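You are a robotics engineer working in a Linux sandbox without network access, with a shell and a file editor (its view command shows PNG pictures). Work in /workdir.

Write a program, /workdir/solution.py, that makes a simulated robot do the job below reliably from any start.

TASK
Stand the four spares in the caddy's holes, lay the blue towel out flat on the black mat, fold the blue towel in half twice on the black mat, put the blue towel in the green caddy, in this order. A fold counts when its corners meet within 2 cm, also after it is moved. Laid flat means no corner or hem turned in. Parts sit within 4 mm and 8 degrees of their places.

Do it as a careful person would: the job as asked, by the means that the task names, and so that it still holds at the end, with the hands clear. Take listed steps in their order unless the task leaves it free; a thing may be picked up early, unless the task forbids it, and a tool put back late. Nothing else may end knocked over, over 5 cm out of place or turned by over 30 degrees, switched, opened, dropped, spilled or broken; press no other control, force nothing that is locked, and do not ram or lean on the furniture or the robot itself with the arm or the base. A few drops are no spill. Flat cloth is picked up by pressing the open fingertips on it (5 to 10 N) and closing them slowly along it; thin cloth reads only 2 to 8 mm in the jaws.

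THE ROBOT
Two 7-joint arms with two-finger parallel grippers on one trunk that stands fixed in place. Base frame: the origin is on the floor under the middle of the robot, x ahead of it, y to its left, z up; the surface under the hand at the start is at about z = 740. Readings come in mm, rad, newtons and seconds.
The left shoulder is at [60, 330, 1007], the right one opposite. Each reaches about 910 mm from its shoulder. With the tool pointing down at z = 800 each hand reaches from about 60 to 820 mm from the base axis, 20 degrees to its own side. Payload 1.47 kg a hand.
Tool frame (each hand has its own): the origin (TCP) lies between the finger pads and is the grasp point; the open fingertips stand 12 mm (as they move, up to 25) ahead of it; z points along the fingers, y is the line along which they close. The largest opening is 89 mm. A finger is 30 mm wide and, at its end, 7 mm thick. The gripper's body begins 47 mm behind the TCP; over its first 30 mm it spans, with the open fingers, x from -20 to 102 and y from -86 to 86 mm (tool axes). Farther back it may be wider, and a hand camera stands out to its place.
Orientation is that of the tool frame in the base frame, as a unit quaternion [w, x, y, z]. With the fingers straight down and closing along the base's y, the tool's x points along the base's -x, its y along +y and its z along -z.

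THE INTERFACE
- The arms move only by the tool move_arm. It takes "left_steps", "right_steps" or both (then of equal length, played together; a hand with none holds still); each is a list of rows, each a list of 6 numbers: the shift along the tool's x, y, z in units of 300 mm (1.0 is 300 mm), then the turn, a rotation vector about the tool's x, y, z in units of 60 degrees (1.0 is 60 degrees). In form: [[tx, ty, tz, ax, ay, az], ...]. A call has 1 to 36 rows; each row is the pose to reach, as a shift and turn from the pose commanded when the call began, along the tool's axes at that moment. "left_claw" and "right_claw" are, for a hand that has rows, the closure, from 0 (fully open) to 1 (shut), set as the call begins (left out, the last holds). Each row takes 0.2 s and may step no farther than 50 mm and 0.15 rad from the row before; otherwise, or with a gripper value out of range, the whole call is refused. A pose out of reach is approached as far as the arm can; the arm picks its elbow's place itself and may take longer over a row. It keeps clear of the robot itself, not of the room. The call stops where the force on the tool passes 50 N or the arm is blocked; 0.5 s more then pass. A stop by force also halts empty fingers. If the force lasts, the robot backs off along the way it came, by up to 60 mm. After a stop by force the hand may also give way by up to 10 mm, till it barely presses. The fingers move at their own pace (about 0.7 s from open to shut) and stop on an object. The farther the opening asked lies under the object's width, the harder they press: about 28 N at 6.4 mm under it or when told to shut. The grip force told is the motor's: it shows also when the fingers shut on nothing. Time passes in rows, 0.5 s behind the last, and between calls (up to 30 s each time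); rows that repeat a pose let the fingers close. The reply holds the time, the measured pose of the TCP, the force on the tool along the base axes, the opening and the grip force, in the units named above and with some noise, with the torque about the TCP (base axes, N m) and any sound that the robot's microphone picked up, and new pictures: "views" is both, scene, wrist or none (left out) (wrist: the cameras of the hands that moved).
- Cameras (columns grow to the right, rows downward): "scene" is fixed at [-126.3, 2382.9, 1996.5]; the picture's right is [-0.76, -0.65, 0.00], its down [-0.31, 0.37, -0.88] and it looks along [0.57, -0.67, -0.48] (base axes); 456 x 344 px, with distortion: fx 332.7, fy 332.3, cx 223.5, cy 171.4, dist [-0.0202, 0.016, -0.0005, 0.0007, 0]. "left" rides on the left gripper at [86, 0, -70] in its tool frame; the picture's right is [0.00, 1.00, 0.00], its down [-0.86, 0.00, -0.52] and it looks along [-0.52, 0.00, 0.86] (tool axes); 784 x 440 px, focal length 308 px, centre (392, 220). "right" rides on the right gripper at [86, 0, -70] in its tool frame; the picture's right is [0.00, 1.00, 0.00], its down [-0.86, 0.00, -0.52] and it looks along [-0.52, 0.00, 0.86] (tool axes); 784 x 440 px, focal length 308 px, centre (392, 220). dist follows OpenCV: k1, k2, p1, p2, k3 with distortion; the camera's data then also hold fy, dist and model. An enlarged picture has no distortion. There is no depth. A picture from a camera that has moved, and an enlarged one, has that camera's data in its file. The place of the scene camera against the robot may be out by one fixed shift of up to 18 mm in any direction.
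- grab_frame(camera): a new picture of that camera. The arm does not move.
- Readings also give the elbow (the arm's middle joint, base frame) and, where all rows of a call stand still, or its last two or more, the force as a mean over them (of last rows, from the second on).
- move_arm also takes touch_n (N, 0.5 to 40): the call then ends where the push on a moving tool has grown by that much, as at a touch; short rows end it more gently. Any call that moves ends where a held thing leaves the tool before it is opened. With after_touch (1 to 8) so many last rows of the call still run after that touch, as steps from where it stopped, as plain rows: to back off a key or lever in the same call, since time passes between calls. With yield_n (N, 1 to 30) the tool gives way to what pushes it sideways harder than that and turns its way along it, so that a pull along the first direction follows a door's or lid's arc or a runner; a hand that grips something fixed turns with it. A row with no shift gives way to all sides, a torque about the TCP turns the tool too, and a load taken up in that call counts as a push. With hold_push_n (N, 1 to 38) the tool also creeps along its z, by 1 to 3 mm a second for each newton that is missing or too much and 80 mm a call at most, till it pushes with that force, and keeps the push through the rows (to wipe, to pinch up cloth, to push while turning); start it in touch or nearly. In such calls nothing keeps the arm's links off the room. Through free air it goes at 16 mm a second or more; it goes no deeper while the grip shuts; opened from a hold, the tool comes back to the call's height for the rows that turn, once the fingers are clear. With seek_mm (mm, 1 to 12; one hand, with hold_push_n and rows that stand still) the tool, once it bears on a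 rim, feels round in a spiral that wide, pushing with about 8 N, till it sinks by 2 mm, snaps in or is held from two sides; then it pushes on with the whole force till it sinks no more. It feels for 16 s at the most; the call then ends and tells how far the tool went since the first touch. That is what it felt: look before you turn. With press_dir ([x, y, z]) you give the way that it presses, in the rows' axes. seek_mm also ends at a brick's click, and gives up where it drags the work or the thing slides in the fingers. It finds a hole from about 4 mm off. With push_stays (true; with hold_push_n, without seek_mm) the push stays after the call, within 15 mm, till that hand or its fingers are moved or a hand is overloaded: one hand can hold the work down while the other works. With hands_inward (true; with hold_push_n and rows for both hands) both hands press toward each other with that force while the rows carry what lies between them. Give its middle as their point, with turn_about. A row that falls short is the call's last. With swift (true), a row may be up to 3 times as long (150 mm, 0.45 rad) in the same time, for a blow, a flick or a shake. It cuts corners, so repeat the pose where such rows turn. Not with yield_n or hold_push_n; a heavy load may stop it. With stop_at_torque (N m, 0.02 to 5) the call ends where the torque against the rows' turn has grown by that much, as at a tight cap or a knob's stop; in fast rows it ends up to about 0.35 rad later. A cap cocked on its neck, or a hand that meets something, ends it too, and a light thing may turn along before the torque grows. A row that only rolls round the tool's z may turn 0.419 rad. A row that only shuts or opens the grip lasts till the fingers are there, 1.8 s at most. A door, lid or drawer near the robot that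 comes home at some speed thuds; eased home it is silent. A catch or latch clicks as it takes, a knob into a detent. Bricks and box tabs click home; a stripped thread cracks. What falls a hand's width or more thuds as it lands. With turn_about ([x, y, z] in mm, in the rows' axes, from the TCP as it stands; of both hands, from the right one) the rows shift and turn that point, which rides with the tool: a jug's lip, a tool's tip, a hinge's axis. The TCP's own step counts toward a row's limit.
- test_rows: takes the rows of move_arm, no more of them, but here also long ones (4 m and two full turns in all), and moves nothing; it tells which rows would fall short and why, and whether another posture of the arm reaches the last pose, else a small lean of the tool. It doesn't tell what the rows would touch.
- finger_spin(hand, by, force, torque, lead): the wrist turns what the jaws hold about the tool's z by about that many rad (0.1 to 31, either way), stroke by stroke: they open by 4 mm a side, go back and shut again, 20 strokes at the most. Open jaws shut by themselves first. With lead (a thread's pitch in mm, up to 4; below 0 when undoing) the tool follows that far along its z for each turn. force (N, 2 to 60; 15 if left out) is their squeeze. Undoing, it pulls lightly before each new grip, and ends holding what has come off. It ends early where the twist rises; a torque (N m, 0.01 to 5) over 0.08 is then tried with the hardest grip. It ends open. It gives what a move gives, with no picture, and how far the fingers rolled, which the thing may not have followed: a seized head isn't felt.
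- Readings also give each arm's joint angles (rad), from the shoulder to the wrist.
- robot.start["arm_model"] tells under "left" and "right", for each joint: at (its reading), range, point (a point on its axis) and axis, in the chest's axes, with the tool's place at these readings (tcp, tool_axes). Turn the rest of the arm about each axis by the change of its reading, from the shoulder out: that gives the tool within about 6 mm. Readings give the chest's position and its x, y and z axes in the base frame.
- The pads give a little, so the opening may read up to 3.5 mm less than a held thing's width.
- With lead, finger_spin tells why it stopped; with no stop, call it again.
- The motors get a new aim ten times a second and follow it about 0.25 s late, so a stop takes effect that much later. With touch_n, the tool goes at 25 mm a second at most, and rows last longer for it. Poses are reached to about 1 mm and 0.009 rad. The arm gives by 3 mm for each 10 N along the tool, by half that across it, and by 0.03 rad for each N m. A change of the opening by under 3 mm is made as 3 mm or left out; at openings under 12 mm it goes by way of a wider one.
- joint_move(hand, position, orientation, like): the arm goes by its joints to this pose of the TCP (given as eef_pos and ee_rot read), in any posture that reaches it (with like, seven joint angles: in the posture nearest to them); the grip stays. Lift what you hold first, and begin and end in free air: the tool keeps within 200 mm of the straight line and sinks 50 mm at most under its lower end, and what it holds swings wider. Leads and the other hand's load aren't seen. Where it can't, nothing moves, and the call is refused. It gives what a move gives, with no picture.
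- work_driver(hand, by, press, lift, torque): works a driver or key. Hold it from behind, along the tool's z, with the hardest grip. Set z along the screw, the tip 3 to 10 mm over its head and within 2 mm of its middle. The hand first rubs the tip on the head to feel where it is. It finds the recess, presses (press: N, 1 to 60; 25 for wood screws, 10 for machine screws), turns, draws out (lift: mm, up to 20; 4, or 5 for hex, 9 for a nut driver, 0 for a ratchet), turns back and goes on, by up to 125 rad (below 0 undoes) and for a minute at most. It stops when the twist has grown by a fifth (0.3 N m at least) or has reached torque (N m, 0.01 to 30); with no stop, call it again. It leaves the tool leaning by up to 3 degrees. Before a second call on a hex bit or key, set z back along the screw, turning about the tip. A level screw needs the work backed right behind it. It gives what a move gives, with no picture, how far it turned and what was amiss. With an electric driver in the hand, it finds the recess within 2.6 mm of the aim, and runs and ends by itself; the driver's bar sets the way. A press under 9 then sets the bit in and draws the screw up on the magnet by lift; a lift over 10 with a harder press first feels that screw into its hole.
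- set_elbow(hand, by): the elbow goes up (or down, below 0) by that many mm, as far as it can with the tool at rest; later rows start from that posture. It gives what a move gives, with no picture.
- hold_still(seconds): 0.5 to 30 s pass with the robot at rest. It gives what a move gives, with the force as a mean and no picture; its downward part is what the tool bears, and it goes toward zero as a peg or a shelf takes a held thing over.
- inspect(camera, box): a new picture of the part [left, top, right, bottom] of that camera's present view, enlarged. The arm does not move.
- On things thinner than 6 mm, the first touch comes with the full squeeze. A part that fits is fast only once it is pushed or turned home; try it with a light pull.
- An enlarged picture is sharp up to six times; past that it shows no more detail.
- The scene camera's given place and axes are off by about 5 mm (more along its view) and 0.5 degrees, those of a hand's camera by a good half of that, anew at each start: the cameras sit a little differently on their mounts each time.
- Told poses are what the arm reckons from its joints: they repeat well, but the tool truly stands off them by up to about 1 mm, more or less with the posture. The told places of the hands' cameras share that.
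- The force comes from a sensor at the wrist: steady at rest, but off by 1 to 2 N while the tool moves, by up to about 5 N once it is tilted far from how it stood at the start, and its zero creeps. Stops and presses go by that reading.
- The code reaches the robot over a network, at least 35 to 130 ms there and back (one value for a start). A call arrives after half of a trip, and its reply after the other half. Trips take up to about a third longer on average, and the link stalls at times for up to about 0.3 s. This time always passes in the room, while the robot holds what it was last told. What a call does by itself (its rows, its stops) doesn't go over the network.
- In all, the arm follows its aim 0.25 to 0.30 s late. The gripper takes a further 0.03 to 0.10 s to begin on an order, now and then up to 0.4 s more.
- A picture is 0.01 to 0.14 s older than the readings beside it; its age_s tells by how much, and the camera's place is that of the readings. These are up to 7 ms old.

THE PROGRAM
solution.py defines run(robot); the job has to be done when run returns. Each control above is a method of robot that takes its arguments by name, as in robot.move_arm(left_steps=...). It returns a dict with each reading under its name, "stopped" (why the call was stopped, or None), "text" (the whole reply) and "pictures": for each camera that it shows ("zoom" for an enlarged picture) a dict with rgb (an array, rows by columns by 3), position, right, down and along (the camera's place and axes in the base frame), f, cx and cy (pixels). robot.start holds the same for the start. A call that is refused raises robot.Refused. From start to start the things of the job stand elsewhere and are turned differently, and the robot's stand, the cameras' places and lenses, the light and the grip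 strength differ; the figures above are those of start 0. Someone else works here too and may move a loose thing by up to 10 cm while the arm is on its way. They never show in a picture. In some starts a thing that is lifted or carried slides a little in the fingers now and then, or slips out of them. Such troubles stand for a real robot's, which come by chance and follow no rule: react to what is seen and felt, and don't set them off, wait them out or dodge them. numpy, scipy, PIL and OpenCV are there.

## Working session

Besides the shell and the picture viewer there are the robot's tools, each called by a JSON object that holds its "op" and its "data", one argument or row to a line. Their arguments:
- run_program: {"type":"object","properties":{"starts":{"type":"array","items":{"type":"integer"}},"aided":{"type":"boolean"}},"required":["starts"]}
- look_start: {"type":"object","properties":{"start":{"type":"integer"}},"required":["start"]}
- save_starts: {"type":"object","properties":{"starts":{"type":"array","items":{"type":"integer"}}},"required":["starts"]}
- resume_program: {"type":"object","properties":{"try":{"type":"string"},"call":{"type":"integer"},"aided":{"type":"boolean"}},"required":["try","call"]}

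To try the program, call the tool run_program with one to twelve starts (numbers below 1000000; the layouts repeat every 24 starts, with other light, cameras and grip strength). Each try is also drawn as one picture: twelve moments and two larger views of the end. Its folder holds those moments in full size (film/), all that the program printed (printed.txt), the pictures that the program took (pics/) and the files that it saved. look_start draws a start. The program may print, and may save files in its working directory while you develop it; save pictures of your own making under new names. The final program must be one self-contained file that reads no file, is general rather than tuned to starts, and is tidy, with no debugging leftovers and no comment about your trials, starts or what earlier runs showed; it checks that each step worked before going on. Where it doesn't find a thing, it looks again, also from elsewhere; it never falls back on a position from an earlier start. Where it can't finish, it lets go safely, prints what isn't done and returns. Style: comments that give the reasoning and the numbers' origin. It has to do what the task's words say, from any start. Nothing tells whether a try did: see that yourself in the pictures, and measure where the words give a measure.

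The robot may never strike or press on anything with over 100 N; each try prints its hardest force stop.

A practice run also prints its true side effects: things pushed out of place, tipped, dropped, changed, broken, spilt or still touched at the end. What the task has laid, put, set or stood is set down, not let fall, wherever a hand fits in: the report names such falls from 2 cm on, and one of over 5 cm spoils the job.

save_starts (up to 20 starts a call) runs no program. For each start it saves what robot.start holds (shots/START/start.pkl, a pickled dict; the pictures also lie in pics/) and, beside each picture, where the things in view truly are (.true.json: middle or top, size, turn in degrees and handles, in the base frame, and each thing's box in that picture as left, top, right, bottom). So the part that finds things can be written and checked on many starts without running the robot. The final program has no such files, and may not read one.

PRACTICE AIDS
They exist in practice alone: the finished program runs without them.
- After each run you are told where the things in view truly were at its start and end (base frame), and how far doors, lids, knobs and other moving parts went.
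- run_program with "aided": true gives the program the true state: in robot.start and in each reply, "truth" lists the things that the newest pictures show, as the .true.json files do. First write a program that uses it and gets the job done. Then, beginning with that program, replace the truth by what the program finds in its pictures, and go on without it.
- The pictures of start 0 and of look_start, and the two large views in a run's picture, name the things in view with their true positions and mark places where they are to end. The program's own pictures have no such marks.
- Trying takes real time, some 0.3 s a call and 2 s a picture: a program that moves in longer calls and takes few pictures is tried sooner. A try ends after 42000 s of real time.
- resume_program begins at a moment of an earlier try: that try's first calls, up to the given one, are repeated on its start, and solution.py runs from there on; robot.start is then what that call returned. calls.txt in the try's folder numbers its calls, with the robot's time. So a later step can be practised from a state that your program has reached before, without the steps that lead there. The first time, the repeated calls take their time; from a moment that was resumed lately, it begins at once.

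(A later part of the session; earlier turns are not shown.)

```bash
cd /workdir/src && cat d_3spread.py dbg.py
```

```text
# ---------------------------------------------------------------------------------- spreading

def within_reach(spot):
    """Both fingertips are on the table, and the hand is clear of the caddy and of the rack at the left."""
    return spot[0] > 502 and -262 < spot[1] < 215


def trail(rig, shape, held, margin):
    """Takes a heap up by its rim, far from where it was last held, and lays it down in a row."""
    spots = np.stack(np.meshgrid(np.arange(500., 900, 6), np.arange(-300., 300, 6)), -1).reshape(-1, 2)
    spots = [spot for spot in spots if within_reach(spot) and shape.depth(spot) > 20 + margin]
    away = np.mean(held, 0)[:2] if held else np.array([900., 300.])       # at first, away from the rack
    for spot in sorted(spots, key=lambda spot: -distance(spot, away)):
        hand = 'left' if spot[1] > -40 else 'right'
        axes = reach_down(rig, hand, spot, bearing(hand, spot))
        if axes is not None:
            stand_by(rig, OTHER[hand])
            pinch(rig, {hand: (spot, axes)})
            return lay_in_row(rig, hand)
    raise Setback('the towel is out of reach')


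def grips_at(rig, spots):
    """{hand: (spot, axes)} with the jaws closing across the line between two spots, if both hands get there.

    The ridge that they raise then runs from hand to hand, and the cloth hangs from it in one plane.
    """
    left, right = sorted(spots, key=lambda spot: -spot[1])
    # The wrists need 150 mm, and one hand cannot work behind the other.
    if left[1] - right[1] < max(0.5 * distance(left, right), 125):
        return None
    grips = {}
    for hand, spot in zip(HANDS, (left, right)):
        outward = heading_of(SIDE[hand] * (left - right))
        axes = reach_down(rig, hand, spot, outward)
        if axes is None and distance(left, right) > 300:       # there is room for a camera between the hands
            axes = reach_down(rig, hand, spot, wrap(outward + 180))
        if axes is None or not within_reach(spot):
            return None
        grips[hand] = spot, axes
    return grips if rig.room_between({hand: touching(*grip, PINCH) for hand, grip in grips.items()}) > 150 else None


def spot_near(shape, end, other, inward, margin, extra):
    """Where to pinch near one end of a line: on the line, or just inside it if it is a hem."""
    way = unit(other - end)
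    across = np.cross(UP, way) if inward is None else inward
    offsets = np.arange(-40 if inward is None else -8, 61, 2)
    for along in range(17 + margin + extra, 100, 3):  # at 17 mm the finger is on the cloth with its whole width
        point = end + along * way
        on = [offset for offset in offsets if shape.depth(point + offset * across) > 0]
        if len(on) > 18:
            # The outer finger goes 5 mm inside a hem.
            first = on[0] if inward is None or on[0] > offsets[0] else 0
            spot = point + across * min(first + PINCH / 2 + 5 + margin if inward is not None else 10, (first + on[-1]) / 2)
            if within_reach(spot):
                return spot
    return end + 40 * way


def best_grips(rig, shape, held, margin, by_hem):
    """Where the two hands should take the towel next, and the hem that this is, if it is one.

    What hung lowest at the last lay is a true corner and lies open; where it was held it may be
    bunched. Held by a hem that starts at such a corner, all the rest of the towel hangs free.
    """
    def freshness(corner):
        return min(150, *(distance(corner.tip[:2], point[:2]) for point in held))

    hems = [shape.hem_from(corner, way) for corner in shape.corners if corner.square and freshness(corner) > 90
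            for way in (1, -1)]
    # Held by a short hem, the towel would only come to lie lengthwise, with its long hems out of reach.
    hems = [hem for hem in hems if by_hem and not (hem.whole and distance(hem.start, hem.end) < WIDTH + 12)]
    DBG['hems'] = hems  #DBG
    pairs = sorted((pair for pair in combinations(shape.corners, 2) if max(map(freshness, pair)) > 90),
                   key=lambda pair: -distance(pair[0].tip, pair[1].tip) - sum(map(freshness, pair)) / 2)
    for line in sorted(hems, key=lambda hem: -hem.merit) + [Hem(a.tip, b.tip, None, False, 0) for a, b in pairs]:
        extra = 38 * line.short                       # a pinch at the very end would clamp the turned-in side
        note('line', None if line.inward is None else line.whole, distance(line.start, line.end), extra)  #DBG
        grips = grips_at(rig, [spot_near(shape, *ends, line.inward, margin, extra)
                               for ends in ((line.start, line.end), (line.end, line.start))])
        if grips:
            return grips, line
    return None, None


def hang(rig, bench, grips):
    """Lifts the towel by two spots, shakes it and pulls it taut; returns the span of the hands."""
    pinch(rig, grips)
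    rig.move(abreast(rig, front_of(bench, 65), distance(*map(rig.position, HANDS)) - 20, (110, 370, 10)))
    span = stretch(rig, DIAGONAL)
    rig.move(abreast(rig, front_of(bench, 65), span - 15, (110, 370, 10)))
    shake(rig, HANDS)
    if DBG.get('scene'): scene('hung')  #DBG
    return stretch(rig, DIAGONAL)


def draw_on(rig, bench, span, whole):
    """Draws the hanging towel on over the table's edge, which strokes its lower corners open."""
    note('draw on')  #DBG
    # A long hem is held with a span of 320 mm. Any more has to stay off the caddy, any less within reach.
    base = front_of(bench, abs(span - 320) / 2)
    # From a whole hem the full width hangs down; from any other line, less.
    end = WIDTH + 15 if whole else WIDTH - 15
    rig.move(abreast(rig, base, span, (-60, 370, 0), (-60, 90, 0)), rest=2)
    rig.move(abreast(rig, base, span, (end - 90, 60, 8), (end, 34, 17 if whole else 10)), step=25)
    check_cloth(rig, HANDS)
    return release(rig, HANDS)


def far_corners(shape):
    """{hand: point} for the points of the outline that lie farthest ahead and to that hand's side."""
    corners = {hand: shape.outline[(shape.outline @ [1, SIDE[hand], 0]).argmax()] for hand in HANDS}
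    if corners['left'][1] - corners['right'][1] < LENGTH - 110:
        raise Setback('the far hem is not spread out')
    return corners


def lay_flat(rig, bench, span):
    """Lays the towel down from its far hem toward the robot.

    The pinch has folded the held hem, so that is let go just past the table's edge, where it
    drops open. Then the towel is slid back on to the mat.
    """
    note('lay flat')  #DBG
    base = front_of(bench)
    rig.move(abreast(rig, base, span, (323, 290, 35), (323, 250, 35)), rest=2)
    rig.move(abreast(rig, base, span, (128, 80, 5), (-25, 55, 0), (-25, 26, 0)), step=25)
    check_cloth(rig, HANDS)
    release(rig, HANDS)
    mat = bench.mat
    corners = far_corners(look_at_towel(rig, mat))
    spots = {hand: corner - [14, 36 * SIDE[hand], 0] for hand, corner in corners.items()}
    apart = distance(*spots.values())
    goals = {hand: mat.point(WIDTH + 5 - mat.length / 2, SIDE[hand] * apart / 2, CLOTH) for hand in HANDS}
    drag(rig, spots, goals)
    return list(goals.values())


def lies_open(shape, mat):
    """Whether the towel is open, on the mat and crosswise. A hem turned in by 15 mm takes 4 percent off the area."""
    tips = [corner.tip for corner in shape.corners]
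    return shape.area > 0.99 and len(tips) == 4 and mat.holds(tips, 5).all() and Box.around(tips).width > LENGTH - 20


def smooth_corners(rig, mat, shape):
    """Turns out the open towel's dog-ears, which laying it out again would not; returns its shape."""
    for _ in range(3):
        ears = [corner for corner in shape.corners if not corner.sharp and corner.gap < 20]
        if not ears or not lies_open(shape, mat):
            break
        outward = unit(np.sign(ears[0].tip - shape.middle) * [1, 1, 0])
        hand = 'left' if outward[1] > 0 else 'right'
        stand_by(rig, OTHER[hand])
        turn_out(rig, hand, ears[0].point - ears[0].gap * outward, outward)
        shape = look_at_towel(rig, mat)
        note('ears', [(int(c.angle), int(c.gap)) for c in shape.corners])  #DBG
    return shape


def spread(rig, bench, held):
    """Lays the towel out again and again, each time by better spots, till it is flat; returns its shape."""
    misses, lays, shorts, laid = 0, 0, 0, False
    for _ in range(DBG.get('rounds', 40)):
        try:
            shape = look_at_towel(rig, bench.mat)
            note('area', shape.area * 100, TRUTH.get('blue towel', {}).get('lies_open', 0) * 100, [(int(c.angle), int(c.gap)) for c in shape.corners], 'real', time.time() - DBG['t0'])  #DBG
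            DBG.setdefault('areas', []).append(int(shape.area * 100))  #DBG
            shape = smooth_corners(rig, bench.mat, shape)
            if lies_open(shape, bench.mat) and all(corner.sharp for corner in shape.corners):
                return shape
            # Cloth keeps its creases, so the same fault may come back each time. Then the towel is
            # hung by a diagonal instead of a hem, or else bunched up anew.
            margin, afresh = 4 * (misses % 4), not held or misses > 3 or lays > 11
            grips, line = (None, None) if afresh else best_grips(rig, shape, held, margin, shorts < 3)
            if grips is None:
                held, lays, shorts, laid = trail(rig, shape, held, margin), 0, 0, False
            else:
                lays, shorts = lays + 1, shorts + 1 if line.short else 0
                show_grips(shape, grips)  #DBG
                span = hang(rig, bench, grips)
                # If laying it flat has just failed, it is turned over, to be taken by its other hem.
                whole = line.whole and span > LENGTH - 50
                laid = whole and not laid
                held = lay_flat(rig, bench, span) if laid else draw_on(rig, bench, span, whole)
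            misses = 0
        except Setback as setback:
            held, misses = recover(rig, bench, setback) or held, misses + 1
    raise Setback('the towel would not lie flat')


# ---- development hooks
import time, pickle
np.set_printoptions(precision=1, suppress=True, linewidth=200)
TRUTH = {}; DBG = dict(rounds=16, n=0, calls=0, elbow=0, t0=time.time(), verbose=False, rig=None, log=[])
def dbg_truth(reply, count=0):
    DBG['calls'] += count
    for t in reply.get('truth', None) or []:
        TRUTH[t['name'] + ('T' if 'top' in t else '')] = t
def dbg_call(rig, control):
    DBG['rig'] = rig; DBG['calls'] += 1; dbg_truth(rig.reply)
    e = rig.reply['right_elbow'][1]
    if rig.stopped and 'as was asked' not in rig.stopped and 'touch' not in rig.stopped and 'push' not in rig.stopped: note('STOP', rig.stopped[:150], rig.position('right'), rig.position('left'))
    if e < -385 and e < DBG['elbow'] - 3: DBG['elbow'] = e; note('ELBOW', e, rig.position('right'))
    if DBG['verbose']: note(control, *[(rig.position(h), rig.opening(h), np.round(rig.reply[h + '_joint angles'], 1).tolist()) for h in HANDS], str(rig.stopped)[:60])
def say(*a):
    print('%.0f' % (DBG['rig'].reply['clock'] if DBG['rig'] else 0), *[round(float(x), 1) if isinstance(x, (float, np.floating)) else x for x in a])
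def note(*a):
    with open('notes.txt', 'a') as f: print('%.0f #%d' % (DBG['rig'].reply['clock'] if DBG['rig'] else 0, DBG['calls']), *[round(float(x), 1) if isinstance(x, (float, np.floating)) else x for x in a], file=f)
def corners():
    t = TRUTH.get('blue towel'); return t and np.array(t['own_corners'])
def towel(tag=''):
    c = corners()
    if c is not None: note('TOWEL', tag, c.astype(int).tolist(), int(TRUTH['blue towel']['top_z']))
def keep(view, name='', marks=(), lines=(), true=True):
    o = np.ascontiguousarray(view.rgb.clip(0, 255).astype(np.uint8)[:, :, ::-1])
    for p in marks: cv2.circle(o, tuple(map(int, view.pixels(p))), 4, (0, 255, 255), 1)
    for l in lines: cv2.polylines(o, [view.pixels(l).astype(np.int32)], True, (0, 255, 0), 1)
    if true and corners() is not None:
        for i, p in enumerate(corners()):
            q = tuple(map(int, np.clip(view.pixels(p), -99, 999))); cv2.circle(o, q, 2, (0, 0, 255), 1); cv2.putText(o, str(i), (q[0] + 4, q[1]), 0, 0.45, (0, 0, 255))
    DBG['n'] += 1; cv2.putText(o, '%d %s t=%.0f' % (DBG['n'], name, DBG['rig'].reply['clock'] if DBG['rig'] else 0), (10, 22), 0, 0.7, (0, 255, 0), 2)
    cv2.imwrite('top%03d.png' % DBG['n'], o)
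    DBG['log'].append((name, view.eye, view.axes, view.rgb.clip(0, 255).astype(np.uint8), dict(TRUTH), (view.focal, view.middle)))
def scene(name='', at=(590, -20, 950.), size=330):
    robot = DBG['rig'].robot
    if 'sview' not in DBG:
        p = robot.start.get('pictures', {}).get('scene')
        if p is None: p = robot.grab_frame(camera='scene')['pictures']['scene']; DBG['calls'] += 1
        DBG['sview'] = View(p)
    v = DBG['sview']; u = v.pixels(at); k = v.focal * size / distance(at, v.eye)
    r = robot.inspect(camera='scene', box=[int(u[0] - k * 1.3), int(u[1] - k), int(min(456, u[0] + k * 1.3)), int(u[1] + k)]); dbg_truth(r, 1); keep(View(r['pictures']['zoom']), name); towel(name)
def dbg_end():
    pickle.dump(DBG['log'], open('log.pkl', 'wb')); say('real', time.time() - DBG['t0'])
ARM={'left': {'at': [0.47717, -0.08604, 0.0384, 2.06123, 0.00349, 1.16658, -2.62759], 'range': [[-3.05433, 3.05433], [-2.02458, 2.05949], [-3.05433, 3.05433], [-0.05236, 3.15905], [-3.05433, 3.05433], [-1.65806, 3.10669], [-3.05433, 3.05433]], 'point': [[60.0, 330.0, 0.0], [60.0, 330.0, 0.0], [37.6, 341.6, 291.9], [83.2, 315.8, 296.4], [383.8, 145.7, 232.9], [383.8, 145.7, 232.9], [449.9, 108.4, 135.8]], 'axis': [[0.0, 0.0, -1.0], [0.4592, 0.8883, 0.0], [0.0763, -0.0394, -0.9963], [0.4928, 0.8701, 0.0033], [-0.8005, 0.4519, 0.3936], [0.4916, 0.8708, 0.0], [0.0002, -0.0002, 1.0]], 'slides': [False, False, False, False, False, False, False], 'tcp': [449.9, 108.4, -14.0], 'tool_axes': [[-1.0, 0.0, 0.0002], [0.0, 1.0, 0.0002], [-0.0002, 0.0002, -1.0]]}, 'right': {'at': [-1.53135, -0.50702, 1.34809, 1.95913, 0.51103, 1.33884, 2.79846], 'range': [[-3.05433, 3.05433], [-2.02458, 2.05949], [-3.05433, 3.05433], [-0.05236, 3.15905], [-3.05433, 3.05433], [-1.65806, 3.10669], [-3.05433, 3.05433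]], 'point': [[60.0, -330.0, 0.0], [60.0, -330.0, 0.0], [54.4, -187.8, 256.1], [105.9, -195.9, 261.8], [447.2, -277.6, 248.2], [447.2, -277.6, 248.2], [518.7, -302.8, 151.1]], 'axis': [[0.0, 0.0, 1.0], [0.9992, 0.0395, 0.0], [-0.0192, 0.4852, 0.8742], [0.1871, 0.8606, -0.4736], [0.9163, -0.3267, -0.2318], [0.3364, 0.9417, 0.0024], [-0.001, 0.003, -1.0]], 'slides': [False, False, False, False, False, False, False], 'tcp': [518.5, -302.4, 1.3], 'tool_axes': [[-1.0, -0.0001, 0.001], [-0.0001, 1.0, 0.003], [-0.001, 0.003, -1.0]]}, 'chest': [0.1, -0.1, 1007.1]}
def dbg_start(robot):
    robot.start.setdefault('arm_model', ARM); robot.start.setdefault('chest position', ARM['chest']); dbg_truth(robot.start)

def resumed(robot, setup=None):
    rig = Rig(robot); DBG['rig'] = rig
    if setup:
        note('SETUP', repr(setup))
        rig.shift = {h: np.array(v) for h, v in setup['shift'].items()}; rig.gains = {h: np.array(v) for h, v in setup['gains'].items()}
        return rig, Bench(Box(np.array(setup['mat'][0]), *setup['mat'][1:]), 480.)
    rig.reply = robot.hold_still(seconds=0.5); rig.grip(HANDS, WIDE); DBG['calls'] += 3
    robot.start['pictures'] = {h: robot.grab_frame(camera=h)['pictures'][h] for h in HANDS}
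    return rig, set_up(rig)
LAYOUTS={0: [450, 108, 993], 1: [438, 150, 1000], 2: [380, 98, 1082], 3: [454, 89, 1003], 4: [451, 103, 1027], 5: [446, 125, 1059], 6: [432, 165, 1026], 7: [434, 160, 1036], 8: [382, 90, 1074], 9: [366, 138, 1079], 10: [382, 84, 1070], 11: [492, 89, 1039], 12: [376, 108, 1070], 13: [372, 124, 1080], 14: [446, 123, 1058], 15: [440, 145, 1003], 16: [383, 84, 1084], 17: [445, 127, 1018], 18: [451, 103, 1027], 19: [452, 99, 1052], 20: [442, 136, 1036], 21: [448, 115, 980], 22: [384, 78, 1083], 23: [438, 149, 1040]}
def layout(robot): return min(LAYOUTS, key=lambda k: distance(LAYOUTS[k], robot.start['left_eef_pos']))

def resumed_any(robot):
    """SETUPS: {clock: (name, setup)}"""
    name, setup = SETUPS[min(SETUPS, key=lambda c: abs(c - robot.start['clock']))]
    DBG['name'] = name; return resumed(robot, setup)

def show_grips(shape, grips):
    p = 'top%03d.png' % DBG['n']; o = cv2.imread(p); P = lambda q: tuple(map(int, shape.view.pixels(q)))
    for h, (q, R) in grips.items():
        q = at_height(q, CLOTH)
        for sg in (1, -1): cv2.line(o, P(q + sg * 24 * R[:, 1] + 15 * R[:, 0]), P(q + sg * 24 * R[:, 1] - 15 * R[:, 0]), (255, 0, 255), 2)
    cv2.imwrite(p, o)

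def zoom(rig, hand, name, box=(232, 100, 552, 340)):
    r = rig.robot.inspect(camera=hand, box=list(box)); dbg_truth(r, 1); keep(View(r['pictures']['zoom'], rig.shift[hand], rig.gains[hand]), name); towel(name)
def gaps(tag):
    c = corners()
    if c is None: return
    pairs = ((0, 3), (1, 2)) if tag == 'fold1' else list(combinations(range(4), 2))
    g = max(distance(c[a], c[b]) for a, b in pairs); h = max(distance(c[a, :2], c[b, :2]) for a, b in pairs)
    note('GAP', tag, g, h, (c - c.mean(0)).astype(int).tolist()); DBG.setdefault('gaps', []).append('%s %d/%d' % (tag, g, h))
def why(rig):
    odd = [l for l in rig.reply['text'].split(chr(10)) if not l.startswith(('clock', 'left_', 'right_', 'chest', 'left joints', 'right joints', 'truth'))]
    return [(rig.position(h), rig.joints(h).round(1).tolist()) for h in HANDS], odd

def ordered():
    """true corners NL NR FL FR (as they lay flat)"""
    c = corners()
    if 'order' not in DBG: DBG['order'] = sorted(range(4), key=lambda k: (c[k, 0] > c[:, 0].mean(), -c[k, 1]))
    return c[DBG['order']]
def state(tag):
    if corners() is None: return note('ST', tag)
    c = ordered(); note('ST', tag, 'N', (c[0] - c[1]).astype(int).tolist(), 'F', (c[2] - c[3]).astype(int).tolist(), c.astype(int).tolist())
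def zoom_at(rig, hand, point, half, name):
    p, R = rig.pose(hand); l = np.radians(LOOK_DOWN)
    A = R @ np.array([[0, 1, 0], [-np.cos(l), 0, -np.sin(l)], [-np.sin(l), 0, np.cos(l)]]).T
    q = (point - p - R @ CAMERA) @ A; u = np.array([392, 220]) + 308 * q[:2] / q[2]; k = 308 * half / q[2]
    box = [int(max(0, u[0] - k)), int(max(0, u[1] - k)), int(min(784, u[0] + k)), int(min(440, u[1] + k))]
    if box[2] - box[0] < 8 or box[3] - box[1] < 8: return
    r = rig.robot.inspect(camera=hand, box=box); dbg_truth(r, 1); v = View(r['pictures']['zoom'], rig.shift[hand], rig.gains[hand]); keep(v, name); return v
def observer(rig, point):
    R = tool(-90, 66, 0)
    p, _ = looking(at_height(point, MAT + 165) + [0, 360, 0], R); note('obs', p)
    rig.posture('left', (p + [0, 0, 100], tool(-70, 10, 0)))
    rig.move({'left': (p, R)}, WIDE, rest=1)
```

```bash
cd /workdir/dev && cat sub.py tb.py p4.py p5.py p6.py p7.py nil.py; ls ../runs | tail -60 | tr '\n' ' '; df -h /workdir | tail -1
```

```text
def sub(f,a,b):
    f='/workdir/src/'+f
    s=open(f).read(); assert s.count(a)==1,(f,a,s.count(a)); open(f,'w').write(s.replace(a,b))
from lg import *
import json,sys,re
def load(d,n):
    setup=eval(re.search(r'SETUP (.*)',open(d+'/notes.txt').read()).group(1))
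    j=json.load(open(d+'/pics/%03d_right.json'%n)); j['rgb']=cv2.imread(d+'/pics/%03d_right.png'%n)[...,::-1]
    return View(j,np.array(setup['shift']['right']),np.array(setup['gains']['right']))
if __name__=='__main__':
  ims=[]
  for n in map(int,sys.argv[2:]):
    v=load('../runs/'+sys.argv[1],n); o=np.ascontiguousarray(v.rgb[...,::-1].clip(0,255).astype(np.uint8))
    area=mat._replace(length=mat.length + 40, width=mat.width + 160) if v.eye[2]>1100 else around(v.eye,110)
    s=find_tube(v,area); l=find_lying(v,TUBE,area); print(n,v.eye,s and s.foot,round(DBG['tube'],2),l and (middle_of(TUBE,l),l.heading),round(DBG['lying'],2))
    if l: cv2.line(o,*[tuple(map(int,v.pixels(l.foot+k*toward(l.heading)))) for k in (0,70)],(0,0,255))
    ims.append(cv2.resize(o,None,fx=.8,fy=.8,interpolation=cv2.INTER_AREA))
  sheet(ims,3)
from pc import *
from multiprocessing import Pool
import lg
exec(open(sys.argv[3]).read(),lg.__dict__); tips_in=lg.tips_in # if len(sys.argv)>3 and sys.argv[3]!='-' else None
D=list(closeups(sys.argv[1],sys.argv[2]))
def one(i):
    n,v,fr,C=D[i]; cv2.setNumThreads(1)
    k=2 if 'far' in n else 1
    c,rim=tips_in(v,fr); T=v.on_level(v.pixels(C),fr.centre[2]); t=T[k]
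    o=np.ascontiguousarray((v.rgb[...,::-1]*0.7+DBG['lines'][...,None]*120).clip(0,255).astype(np.uint8))
    for p in v.pixels(rim) if rim else []: cv2.circle(o,tuple(map(int,p)),8,(0,255,0),1)
    cv2.circle(o,tuple(map(int,v.pixels(c))),6,(0,255,255),1); cv2.circle(o,tuple(map(int,np.clip(v.pixels(t),-99,9999))),3,(0,0,255),-1)
    cv2.putText(o,n,(90,140),0,0.7,(0,255,255))
    return n,distance(c,t),cv2.resize(o[:,72:712],None,fx=.75,fy=.75,interpolation=cv2.INTER_AREA)
R=list(map(one,[i for i,d in enumerate(D) if d[3] is not None and np.linalg.norm(d[3][2 if 'far' in d[0] else 1]-d[2].centre)<70]))
print(len(R),[sum(e>t for _,e,_ in R) for t in (3,5,10)],[(n,int(e)) for n,e,_ in R if e>5])
ims=[o for n,e,o in R if e>5]
if ims: sheet(ims[:20],4)
from pc import *
D=list(closeups(sys.argv[1],'^(far|pile|caddy)'))
out=[]
for a,b in zip(D,D[1:]):
    if not (a[0].endswith('85') and b[0].endswith('24')) or a[3] is None: continue
    k=2 if 'far' in a[0] else 1; fr=a[2]; t=a[3][k]
    tips=[tips_in(x[1],fr)[0] for x in (a,b)]
    e=[distance(q,x[1].on_level(x[1].pixels(t),fr.centre[2])) for q,x in zip(tips,(a,b))]
    p,miss=meeting_point([(x[1].eye,unit(q-x[1].eye)) for q,x in zip(tips,(a,b))])
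    ok=miss<2 and MAT-4<p[2]<MAT+32
    out.append(ok)
    if not ok or distance(p,t)>6: print(a[0],'agree' if ok else 'DISAGREE','e %.0f %.0f'%tuple(e),'3d',(p-t).round(),'outer',int(fr.local(tips[1]).sum()>fr.local(tips[0]).sum()),'z',t[2]-743,flush=True)
print(len(out),sum(out))
from pc import *
D=list(closeups(sys.argv[1],'^(far|pile|caddy) 85'))
def blunt(frame,pts,tip):
    loc=frame.local(pts[np.linalg.norm(pts-tip,axis=1)<40]); return (loc.max(0).sum()-loc.sum(1).max())/2**.5
out=[]
for n,view,frame,C in D:
    if C is None: continue
    k=2 if 'far' in n else 1
    fan = np.array([toward(frame.heading + angle) for angle in np.arange(-5, 95, 0.4)])
    top, rim = trace_layers(view, frame.point(-62, -85, frame.centre[2]) + fan[:, None] * np.arange(10, 135, 0.5)[:, None])
    outward = toward(frame.heading + 45); o = top @ outward; middle = top[o > o.max() - 3].mean(0); tip=middle + (o.max() + 1 - middle @ outward) * outward
    T=view.on_level(view.pixels(C),frame.centre[2]); r=rim[(rim@outward).argmax()]
    out.append('%s b%.0f e%.0f z%d|b%.0f e%.0f'%(n[:-3],blunt(frame,top,tip),distance(tip,T[k]),C[k][2]-743,blunt(frame,rim,r),distance(r,T[3])))
print('; '.join(out))
from pc import *
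D=[d for d in closeups(sys.argv[1],sys.argv[2]) if d[3] is not None and not d[0].startswith('66')]
ims=[]
for n,v,fr,C in D:
    c,rim=tips_in(v,fr)[:2]
    o=np.ascontiguousarray((v.rgb[...,::-1]*0.8+DBG['lines'][...,None]*70).clip(0,255).astype(np.uint8))
    for p in v.pixels(rim) if rim else []: cv2.circle(o,tuple(map(int,p)),8,(0,255,0),1)
    cv2.circle(o,tuple(map(int,v.pixels(c))),6,(0,255,255),1)
    for q,col in zip(C,((255,0,255),(0,255,255),(0,128,255),(0,0,255))): cv2.circle(o,tuple(map(int,np.clip(v.pixels(q),-99,9999))),3,col,-1)
    o=np.ascontiguousarray(o[20:300,202:582]); cv2.putText(o,'%s %d'%(n,max(distance(a,b) for a in C for b in C)),(5,15),0,0.5,(0,255,255)); ims.append(o)
print(len(ims)); sheet(eval('ims[%s]'%(sys.argv[3] if len(sys.argv)>3 else ':')),5)
096_start39 097_start39 098_start48 098_start49 098_start50 098_start51 098_start52 098_start53 098_start54 098_start55 098_start56 098_start57 098_start58 098_start59 099_start55 100_start60 100_start61 100_start62 100_start63 100_start64 100_start65 100_start66 100_start67 100_start68 100_start69 100_start70 100_start71 101_start71 102_start68 103_start71 104_start68 105_start71 106_start71 107_start68 108_start72 108_start73 108_start74 108_start75 108_start76 108_start77 108_start78 108_start79 108_start80 108_start81 108_start82 108_start83 109_start75 110_start73 111_start62 112_start71 113_start77 114_start71 115_start77 116_start71 117_start71 118_start77 119_start71 120_start77 121_start71 122_start77 /dev/vda        252G  9.7G   72G  12% /
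```

```bash
cd /workdir/dev && cat s2.py sl.py seq.py; cat ../src/x10.py ../src/x8.py ../src/res.sh ../src/ex.sh ../src/states.txt
```

```text
import glob,re,sys,numpy as np
def f(v): return '('+','.join('%d'%round(x) for x in v)+')'
def runs(pat): return sorted((d for p in pat.split(',') for d in glob.glob('../runs/%s*'%p)),key=lambda d:(d.split('_')[0],int(d.split('start')[-1])))
if __name__=='__main__':
 for d in runs(sys.argv[1]):
    out=[];two=False
    for l in open(d+'/notes.txt'):
        m=re.search(r'#(\d+) ST (.*) N .* (\[\[.*\]\])',l)
        if 'SETBACK' in l and out and two==(sys.argv[2]=='2'): out.append('!!'+l.split('SETBACK')[1][:40].strip())
        if not m: continue
        t,c=m.group(2),np.array(eval(m.group(3)))+.5
        if 'pile' in t: two=True
        if t=='flat': two=False; first=True; continue
        if two!=(sys.argv[2]=='2'): continue
        if t.startswith('pressed'): out.append('>'+f(np.array(t[9:-1].split(),float))); continue
        if t in('slid','stroked','ironing'): continue
        if t=='ironed': out.append('IRON'); continue
        if not two:
            if t.startswith('tips'):
                p=np.array(eval(t.split(' ',2)[2])); e=p[0]-c[2]
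                out.append(('#%s B%s '%(m.group(1),f(c[3]-[700,0,743])) if first else '')+'F%s'%f(c[2]-c[3])+('e'+f(e) if np.linalg.norm(e)>4 else '')); first=False
            if t.startswith('hems'):
                p=eval(t[5:]); out.append('N%s B2%s h%s'%(f(c[0]-c[1]),f(c[1]-[480,0,740]),f(p)))
        else:
            s=''.join(f(c[k]-c[3]) for k in (2,0,1))
            if t.startswith('tips'):
                p=np.array(eval(t.split(' ',2)[2])); e=p[0]-c[1]; out.append(t.split()[1]+s+('e'+f(e) if np.linalg.norm(e)>4 else ''))
            else: out.append(t+s+(' #%s B%s'%(m.group(1),f(c[3])) if t=='laid' else ''))
    if out: print(d.split('start')[-1],' | '.join(out))
from s2 import *
for d in runs(sys.argv[1]):
    stage=None; prev=None
    for l in open(d+'/notes.txt'):
        m=re.search(r'#(\d+) ST (.*) N .* (\[\[.*\]\])',l)
        if not m: continue
        t,c=m.group(2),np.array(eval(m.group(3)))+.5
        if t.startswith('tips'):
            if t.split()[1]=='pile' and stage!='pile': print(d[8:].replace('_start','.'),'LAND',*[f(c[k]-c[3]) for k in (2,0,1)],'T1 moved',f(c[2]-prev[2]) if prev is not None else '','B1',f(c[3]-prev[3]) if prev is not None else '', 'x',c[3][0])
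            stage=t.split()[1]; prev=c
        if t.startswith('pressed'): sh=np.array(t[9:-1].split(),float)
        if t=='slid' and stage in('pile',): print('    ',stage,f(sh),'B1,T1,T2,B2',*[f((c[k]-prev[k])[:2]) for k in (3,2,0,1)])
import glob,re,sys
for d in sorted(glob.glob('../runs/%s*'%sys.argv[1])):
    out=[];line=''
    for l in open(d+'/notes.txt'):
        w=l.split()[2:]
        if not w: continue
        if w[0]=='area': out.append(' %d'%float(w[1])); line='T'
        elif w[0]=='line': line=('W' if w[1]=='True' else 'h' if w[1]=='False' else 'p')+'%d'%float(w[2])
        elif w[0]=='pinch' and line: out.append(line); line=''
        elif w[0]=='lay': out.append('L')
        elif w[0]=='SETBACK' and out: out.append('!')
        elif w[0]=='GAP' and w[1] in('fold1','fold2','in'): out.append(' [%s %d/%d]'%(w[1],float(w[2]),float(w[3])))
    print(d.split('start')[-1],''.join(out))

def run(robot):
    rig, bench = resumed_any(robot)
    try:
        look_closely(rig, np.array([645., -80]), 4)
        order = ORDER[DBG['name'].split(':')[0][-2:]]; DBG['order'] = order
        for up, off, shift in ARGS['plan']:
            c0 = ordered(); spot = c0[1] + [*off, 0]
            press_on(rig, spot, 3)
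            push = dict(hold_push_n=3, press_dir=(rig.axes('right').T @ -UP).tolist())
            rig.play({'right': [rig.pose('right')] * 2}, **push); z = rig.position('right')[2] - touching(spot, rig.axes('right'), 0)[0][2]; f0 = rig.reply['right_ft_force'][2]
            p = rig.position('right') + up * UP
            rig.move({'right': [(p, None), (p + [*shift, 0], None)]}, step=4, rest=2); f1 = rig.reply['right_ft_force'][2]; z1 = rig.position('right')[2] - touching(spot, rig.axes('right'), 0)[0][2]
            rig.move({'right': (rig.position('right') + 60 * UP, None)}, rest=2); f2 = rig.reply['right_ft_force'][2]
            rig.view('right')
            say(up, off, shift, 'z', z, z1, 'F', f0 - f2, f1 - f2, 'B1 T1 T2 B2', (ordered() - c0)[[3, 2, 0, 1], :2].astype(int).tolist())
    except Setback as e: say('SETBACK', e)
    finally: dbg_end()
ORDER = {'71': [1, 2, 0, 3], '68': [3, 0, 2, 1], '69': [3, 0, 2, 1], '72': [3, 0, 2, 1], '77': [2, 1, 3, 0], '82': [2, 1, 3, 0]}

def run(robot):
    rig, bench = resumed_any(robot)
    DBG.update(ARGS)
    try:
        floor = Box(np.array([648., -403.5, MAT]), 0., 237, 188)
        pile = Box.around(look_closely(rig, np.array([645., -80]), 4).outline)
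        c0 = corners(); order = ORDER[DBG['name'].split(':')[0][-2:]]; DBG['order'] = order
        carry(rig, pile, floor); rig.view('right')
        def rel(c, h): return [Box(c[order[3]], h, 0, 0).local(c[order[k]]).round().astype(int).tolist() + [int(c[order[k], 2] - c[order[3], 2])] for k in (2, 0, 1)]
        say(ARGS, DBG.get('op'), 'T1 T2 B2', rel(c0, 0), '->', rel(corners(), 90), gap_between(corners()))
    except Setback as e: say('SETBACK', e)
    finally: dbg_end()
ORDER = {'71': [1, 2, 0, 3], '68': [3, 0, 2, 1], '69': [3, 0, 2, 1], '72': [3, 0, 2, 1], '77': [2, 1, 3, 0], '82': [2, 1, 3, 0]}
#!/bin/bash
# res.sh entry.py RUN:CALL ... : dev build for resuming (carries the calibrations over)
cd /workdir/src; python3 - "$@" <<'P'
import sys,re
S={}
for a in sys.argv[2:]:
    r,c=a.split(':')[:2]
    setup=eval(re.search(r'SETUP (.*)',open(f'../runs/{r}/notes.txt').read()).group(1))
    t=[l.split() for l in open(f'../runs/{r}/calls.txt')]; t=[float(l[1]) for l in t if l and l[0]==c][0]
    S[t]=(a,setup)
open('_entry.py','w').write('SETUPS = %r\n'%S+open(sys.argv[1]).read())
P
./mk.sh _entry.py
#!/bin/bash
# ex.sh file 'ARGS'
cd /workdir/src; (echo "ARGS = dict($2)"; cat $1) > _v.py; ./res.sh _v.py $(cat states.txt)
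100_start71:258 100_start68:359 108_start72:383 108_start77:379 108_start82:523
```

```bash
cd /workdir/dev && python3 sl.py 100_,108_; python3 s2.py 108_ 2; cat pc.py lg.py
```

```text
100.64 LAND (1,-1,2) (-10,-8,10) (-6,-9,13) T1 moved (2,-2,0) B1 (0,0,0) x 698.5
100.66 LAND (-14,18,4) (-17,21,12) (-141,-37,29) T1 moved (-3,-3,-1) B1 (-1,2,-1) x 734.5
100.67 LAND (-1,-1,7) (-7,-6,10) (-11,-6,15) T1 moved (0,-1,1) B1 (0,0,0) x 703.5
     pile (10,2) B1,T1,T2,B2 (0,0) (1,0) (6,1) (7,0)
100.68 LAND (-4,1,3) (6,-12,9) (-9,-7,10) T1 moved (-2,3,-7) B1 (-2,2,1) x 703.5
     pile (10,4) B1,T1,T2,B2 (0,0) (5,1) (7,4) (8,4)
     pile (7,-5) B1,T1,T2,B2 (0,0) (5,-3) (6,-6) (6,-5)
     pile (-5,6) B1,T1,T2,B2 (0,0) (0,0) (-1,1) (-6,5)
100.69 LAND (-4,3,0) (4,-4,-2) (-6,1,6) T1 moved (-3,2,-5) B1 (-2,0,2) x 703.5
     pile (7,-5) B1,T1,T2,B2 (0,0) (0,0) (3,-1) (4,-2)
100.71 LAND (-1,-2,2) (-4,-5,6) (-5,-5,8) T1 moved (1,1,-4) B1 (0,1,0) x 712.5
108.72 LAND (-1,-5,9) (10,-11,10) (5,-3,15) T1 moved (-2,0,-1) B1 (-1,0,0) x 704.5
108.74 LAND (24,2,2) (30,-2,1) (18,1,5) T1 moved (28,2,-6) B1 (0,1,0) x 714.5
     pile (-22,-4) B1,T1,T2,B2 (0,0) (-10,2) (-15,3) (-13,1)
     pile (-7,-9) B1,T1,T2,B2 (0,0) (0,0) (-1,0) (1,-1)
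     pile (-8,-8) B1,T1,T2,B2 (0,0) (0,0) (0,0) (-1,0)
108.77 LAND (-3,-2,2) (9,-4,5) (2,-3,8) T1 moved (1,0,0) B1 (-1,0,0) x 719.5
108.78 LAND (-1,-1,3) (22,-12,1) (25,-13,4) T1 moved (1,0,-7) B1 (1,1,-6) x 698.5
     pile (-23,7) B1,T1,T2,B2 (0,1) (-9,3) (-15,6) (-15,7)
108.82 LAND (-2,3,1) (8,-4,-2) (2,0,13) T1 moved (4,-1,-7) B1 (1,1,-2) x 711.5
     pile (-3,-8) B1,T1,T2,B2 (0,0) (0,0) (1,0) (-1,-1)
     pile (-3,-7) B1,T1,T2,B2 (0,0) (1,0) (0,-1) (-1,0)
108.83 LAND (0,-19,21) (-41,5,4) (1,-31,11) T1 moved (3,-3,8) B1 (-1,0,0) x 709.5
     pile (-4,33) B1,T1,T2,B2 (0,1) (-4,21) (-5,19) (-7,33)
72 pile(-1,-5,9)(10,-11,10)(5,-3,15)e(2,0,4) | IRON | pile(-2,-6,4)(8,-11,3)(5,-1,5) | scraped 20 8.5(-1,-6,4)(9,-11,4)(-1,1,6) | turned(2,-3,4)(9,1,6)(-17,-1,4) | on rim(4,-1,4)(10,5,6)(-10,-11,3) | laid(3,-1,5)(11,3,8)(-8,-9,5) #403 B(576,-354,746) | caddy(3,-1,5)(11,3,8)(-9,-10,4) | >(7,8) | caddy(4,-1,6)(18,8,9)(-3,-4,5)
74 pile(24,2,2)(30,-2,1)(18,1,5) | >(-22,-4) | pile(14,4,2)(15,1,3)(5,2,6) | >(-7,-9) | pile(14,4,2)(14,1,4)(6,1,6) | >(-8,-8) | pile(14,4,3)(14,1,4)(5,1,7) | scraped 20 2.7(16,4,3)(17,1,4)(8,2,7) | turned(7,14,3)(9,12,4)(2,6,7) | on rim(-2,14,3)(1,14,4)(-1,6,7) | laid(-2,13,3)(0,12,4)(-2,5,6) #405 B(570,-364,746) | caddy(-2,13,3)(0,12,4)(-2,5,6)e(-2,1,6)
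77 pile(-3,-2,2)(9,-4,5)(2,-3,8) | scraped 20 9.5(-3,-2,2)(10,-4,5)(1,-3,8) | turned(-1,-3,2)(1,1,9)(-15,-6,8) | on rim(2,-2,2)(1,0,8)(-6,-16,7) | laid(0,-2,2)(-1,-4,11)(-9,-20,8) #399 B(580,-342,746) | caddy(-1,-2,2)(-1,-3,11)(-10,-20,8) | >(8,14) | caddy(0,-1,2)(3,4,8)(-4,-8,8)
78 pile(-1,-1,3)(22,-12,1)(25,-13,4) | >(-23,7) | pile(-10,1,5)(7,-7,3)(10,-7,5) | scraped 20 4.4(-10,1,5)(7,-7,3)(14,-6,5) | turned(-8,-7,4)(7,2,4)(4,4,6) | on rim(-2,-10,4)(5,6,3)(1,6,6) | laid(-2,-5,4)(5,6,8)(0,3,9) #337 B(566,-354,748) | caddy(-3,-6,4)(5,6,8)(0,3,9)
82 pile(-2,3,1)(8,-4,-2)(2,0,13) | IRON | pile(-4,3,0)(9,-1,-2)(4,5,8) | >(-3,-8) | pile(-4,3,1)(10,-1,-1)(3,4,10) | >(-3,-7) | pile(-3,3,1)(10,-2,-1)(2,4,10) | scraped 20 10.0(-3,3,1)(10,-2,-2)(1,3,10) | turned(-5,0,1)(5,3,-1)(-9,-4,11) | on rim(-3,-3,1)(3,5,-1)(-4,-10,11) | laid(-3,-3,2)(3,2,1)(-7,-18,10) #543 B(574,-348,748) | caddy(-3,-3,2)(2,2,0)(-8,-17,9) | >(6,12) | caddy(-3,-3,0)(5,7,-1)(-3,-7,11)
83 pile(0,-19,21)(-41,5,4)(1,-31,11)e(-1,3,3) | IRON | pile(12,-16,16)(-36,5,4)(5,-28,8) | >(-4,33) | pile(8,4,16)(-41,23,2)(-2,4,8) | scraped 20 4.0(9,4,16)(-40,23,1)(-1,3,8) | turned(-2,2,19)(-43,-16,0)(-4,7,9) | on rim(1,-1,19)(-23,-33,3)(-3,5,9) | laid(0,-1,21)(-24,-35,3)(0,1,14) #563 B(582,-356,746) | caddy(0,-2,20)(-24,-35,3)(0,1,13)e(19,14,-8)
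import sys,re
from lg import *
def closeups(pat,rx):
    for d in sorted((d for p in pat.split(',') for d in glob.glob(f'/workdir/runs/{p}*')),key=lambda d:(d.split('_')[0],int(d.split('start')[-1]))):
        try: L=pickle.load(open(d+'/log.pkl','rb'))
        except Exception: continue
        order=None
        sts=[np.array(eval(m.group(1))) for m in re.finditer(r' ST flat N .* (\[\[.*\]\])',open(d+'/notes.txt').read())]
        for i,(n,eye,A,rgb,tr,(f,c)) in enumerate(L):
            C=np.array(tr['blue towel']['own_corners']) if 'blue towel' in tr else None
            if n=='towel' and C is not None: order=sorted(range(4), key=lambda k: (C[k, 0] > C[:, 0].mean(), -C[k, 1]))
            if re.search(rx,n) and 'frame' in tr:
                yield d.split('start')[-1]+'/%d %s'%(i+1,n),View(dict(right=A[:,0],down=A[:,1],along=A[:,2],position=eye,f=f,cx=c[0],cy=c[1],rgb=rgb)),Box(*tr['frame']),(C[order] if C is not None and order else None)
import pickle,glob,numpy as np,cv2
for f in ('a_base','b_find','c_spares','d_1see','d_2handle','d_3spread','dbg'): exec(open('/workdir/src/%s.py'%f).read())
note=keep=towel=scene=lambda *a,**k:None
mat=Box(np.array([690,-85,MAT]),0,370,390)
def views(pat,name='towel'):
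    for d in sorted(d for p in pat.split(',') for d in glob.glob(f'/workdir/runs/{p}*')):
        try: L=pickle.load(open(d+'/log.pkl','rb'))
        except Exception: continue
        for i,l in enumerate(L):
            n,eye,A,rgb,tr=l[:5]
            if n==name:
                f,c=l[5] if len(l)>5 else (308,(392,220))
                yield d[-11:].split('/')[-1].replace('_start','.')+'/%d'%(i+1),View(dict(right=A[:,0],down=A[:,1],along=A[:,2],position=eye,f=f,cx=c[0],cy=c[1],rgb=rgb)),tr
AREA=mat._replace(centre=mat.point(0, 90), length=mat.length + 160, width=mat.width + 270)
def sheet(ims,cols):
    ims=list(ims)
    while len(ims)%cols: ims.append(ims[0]*0)
    cv2.imwrite('/tmp/a.png',np.vstack([np.hstack(ims[i:i+cols]) for i in range(0,len(ims),cols)]))
```

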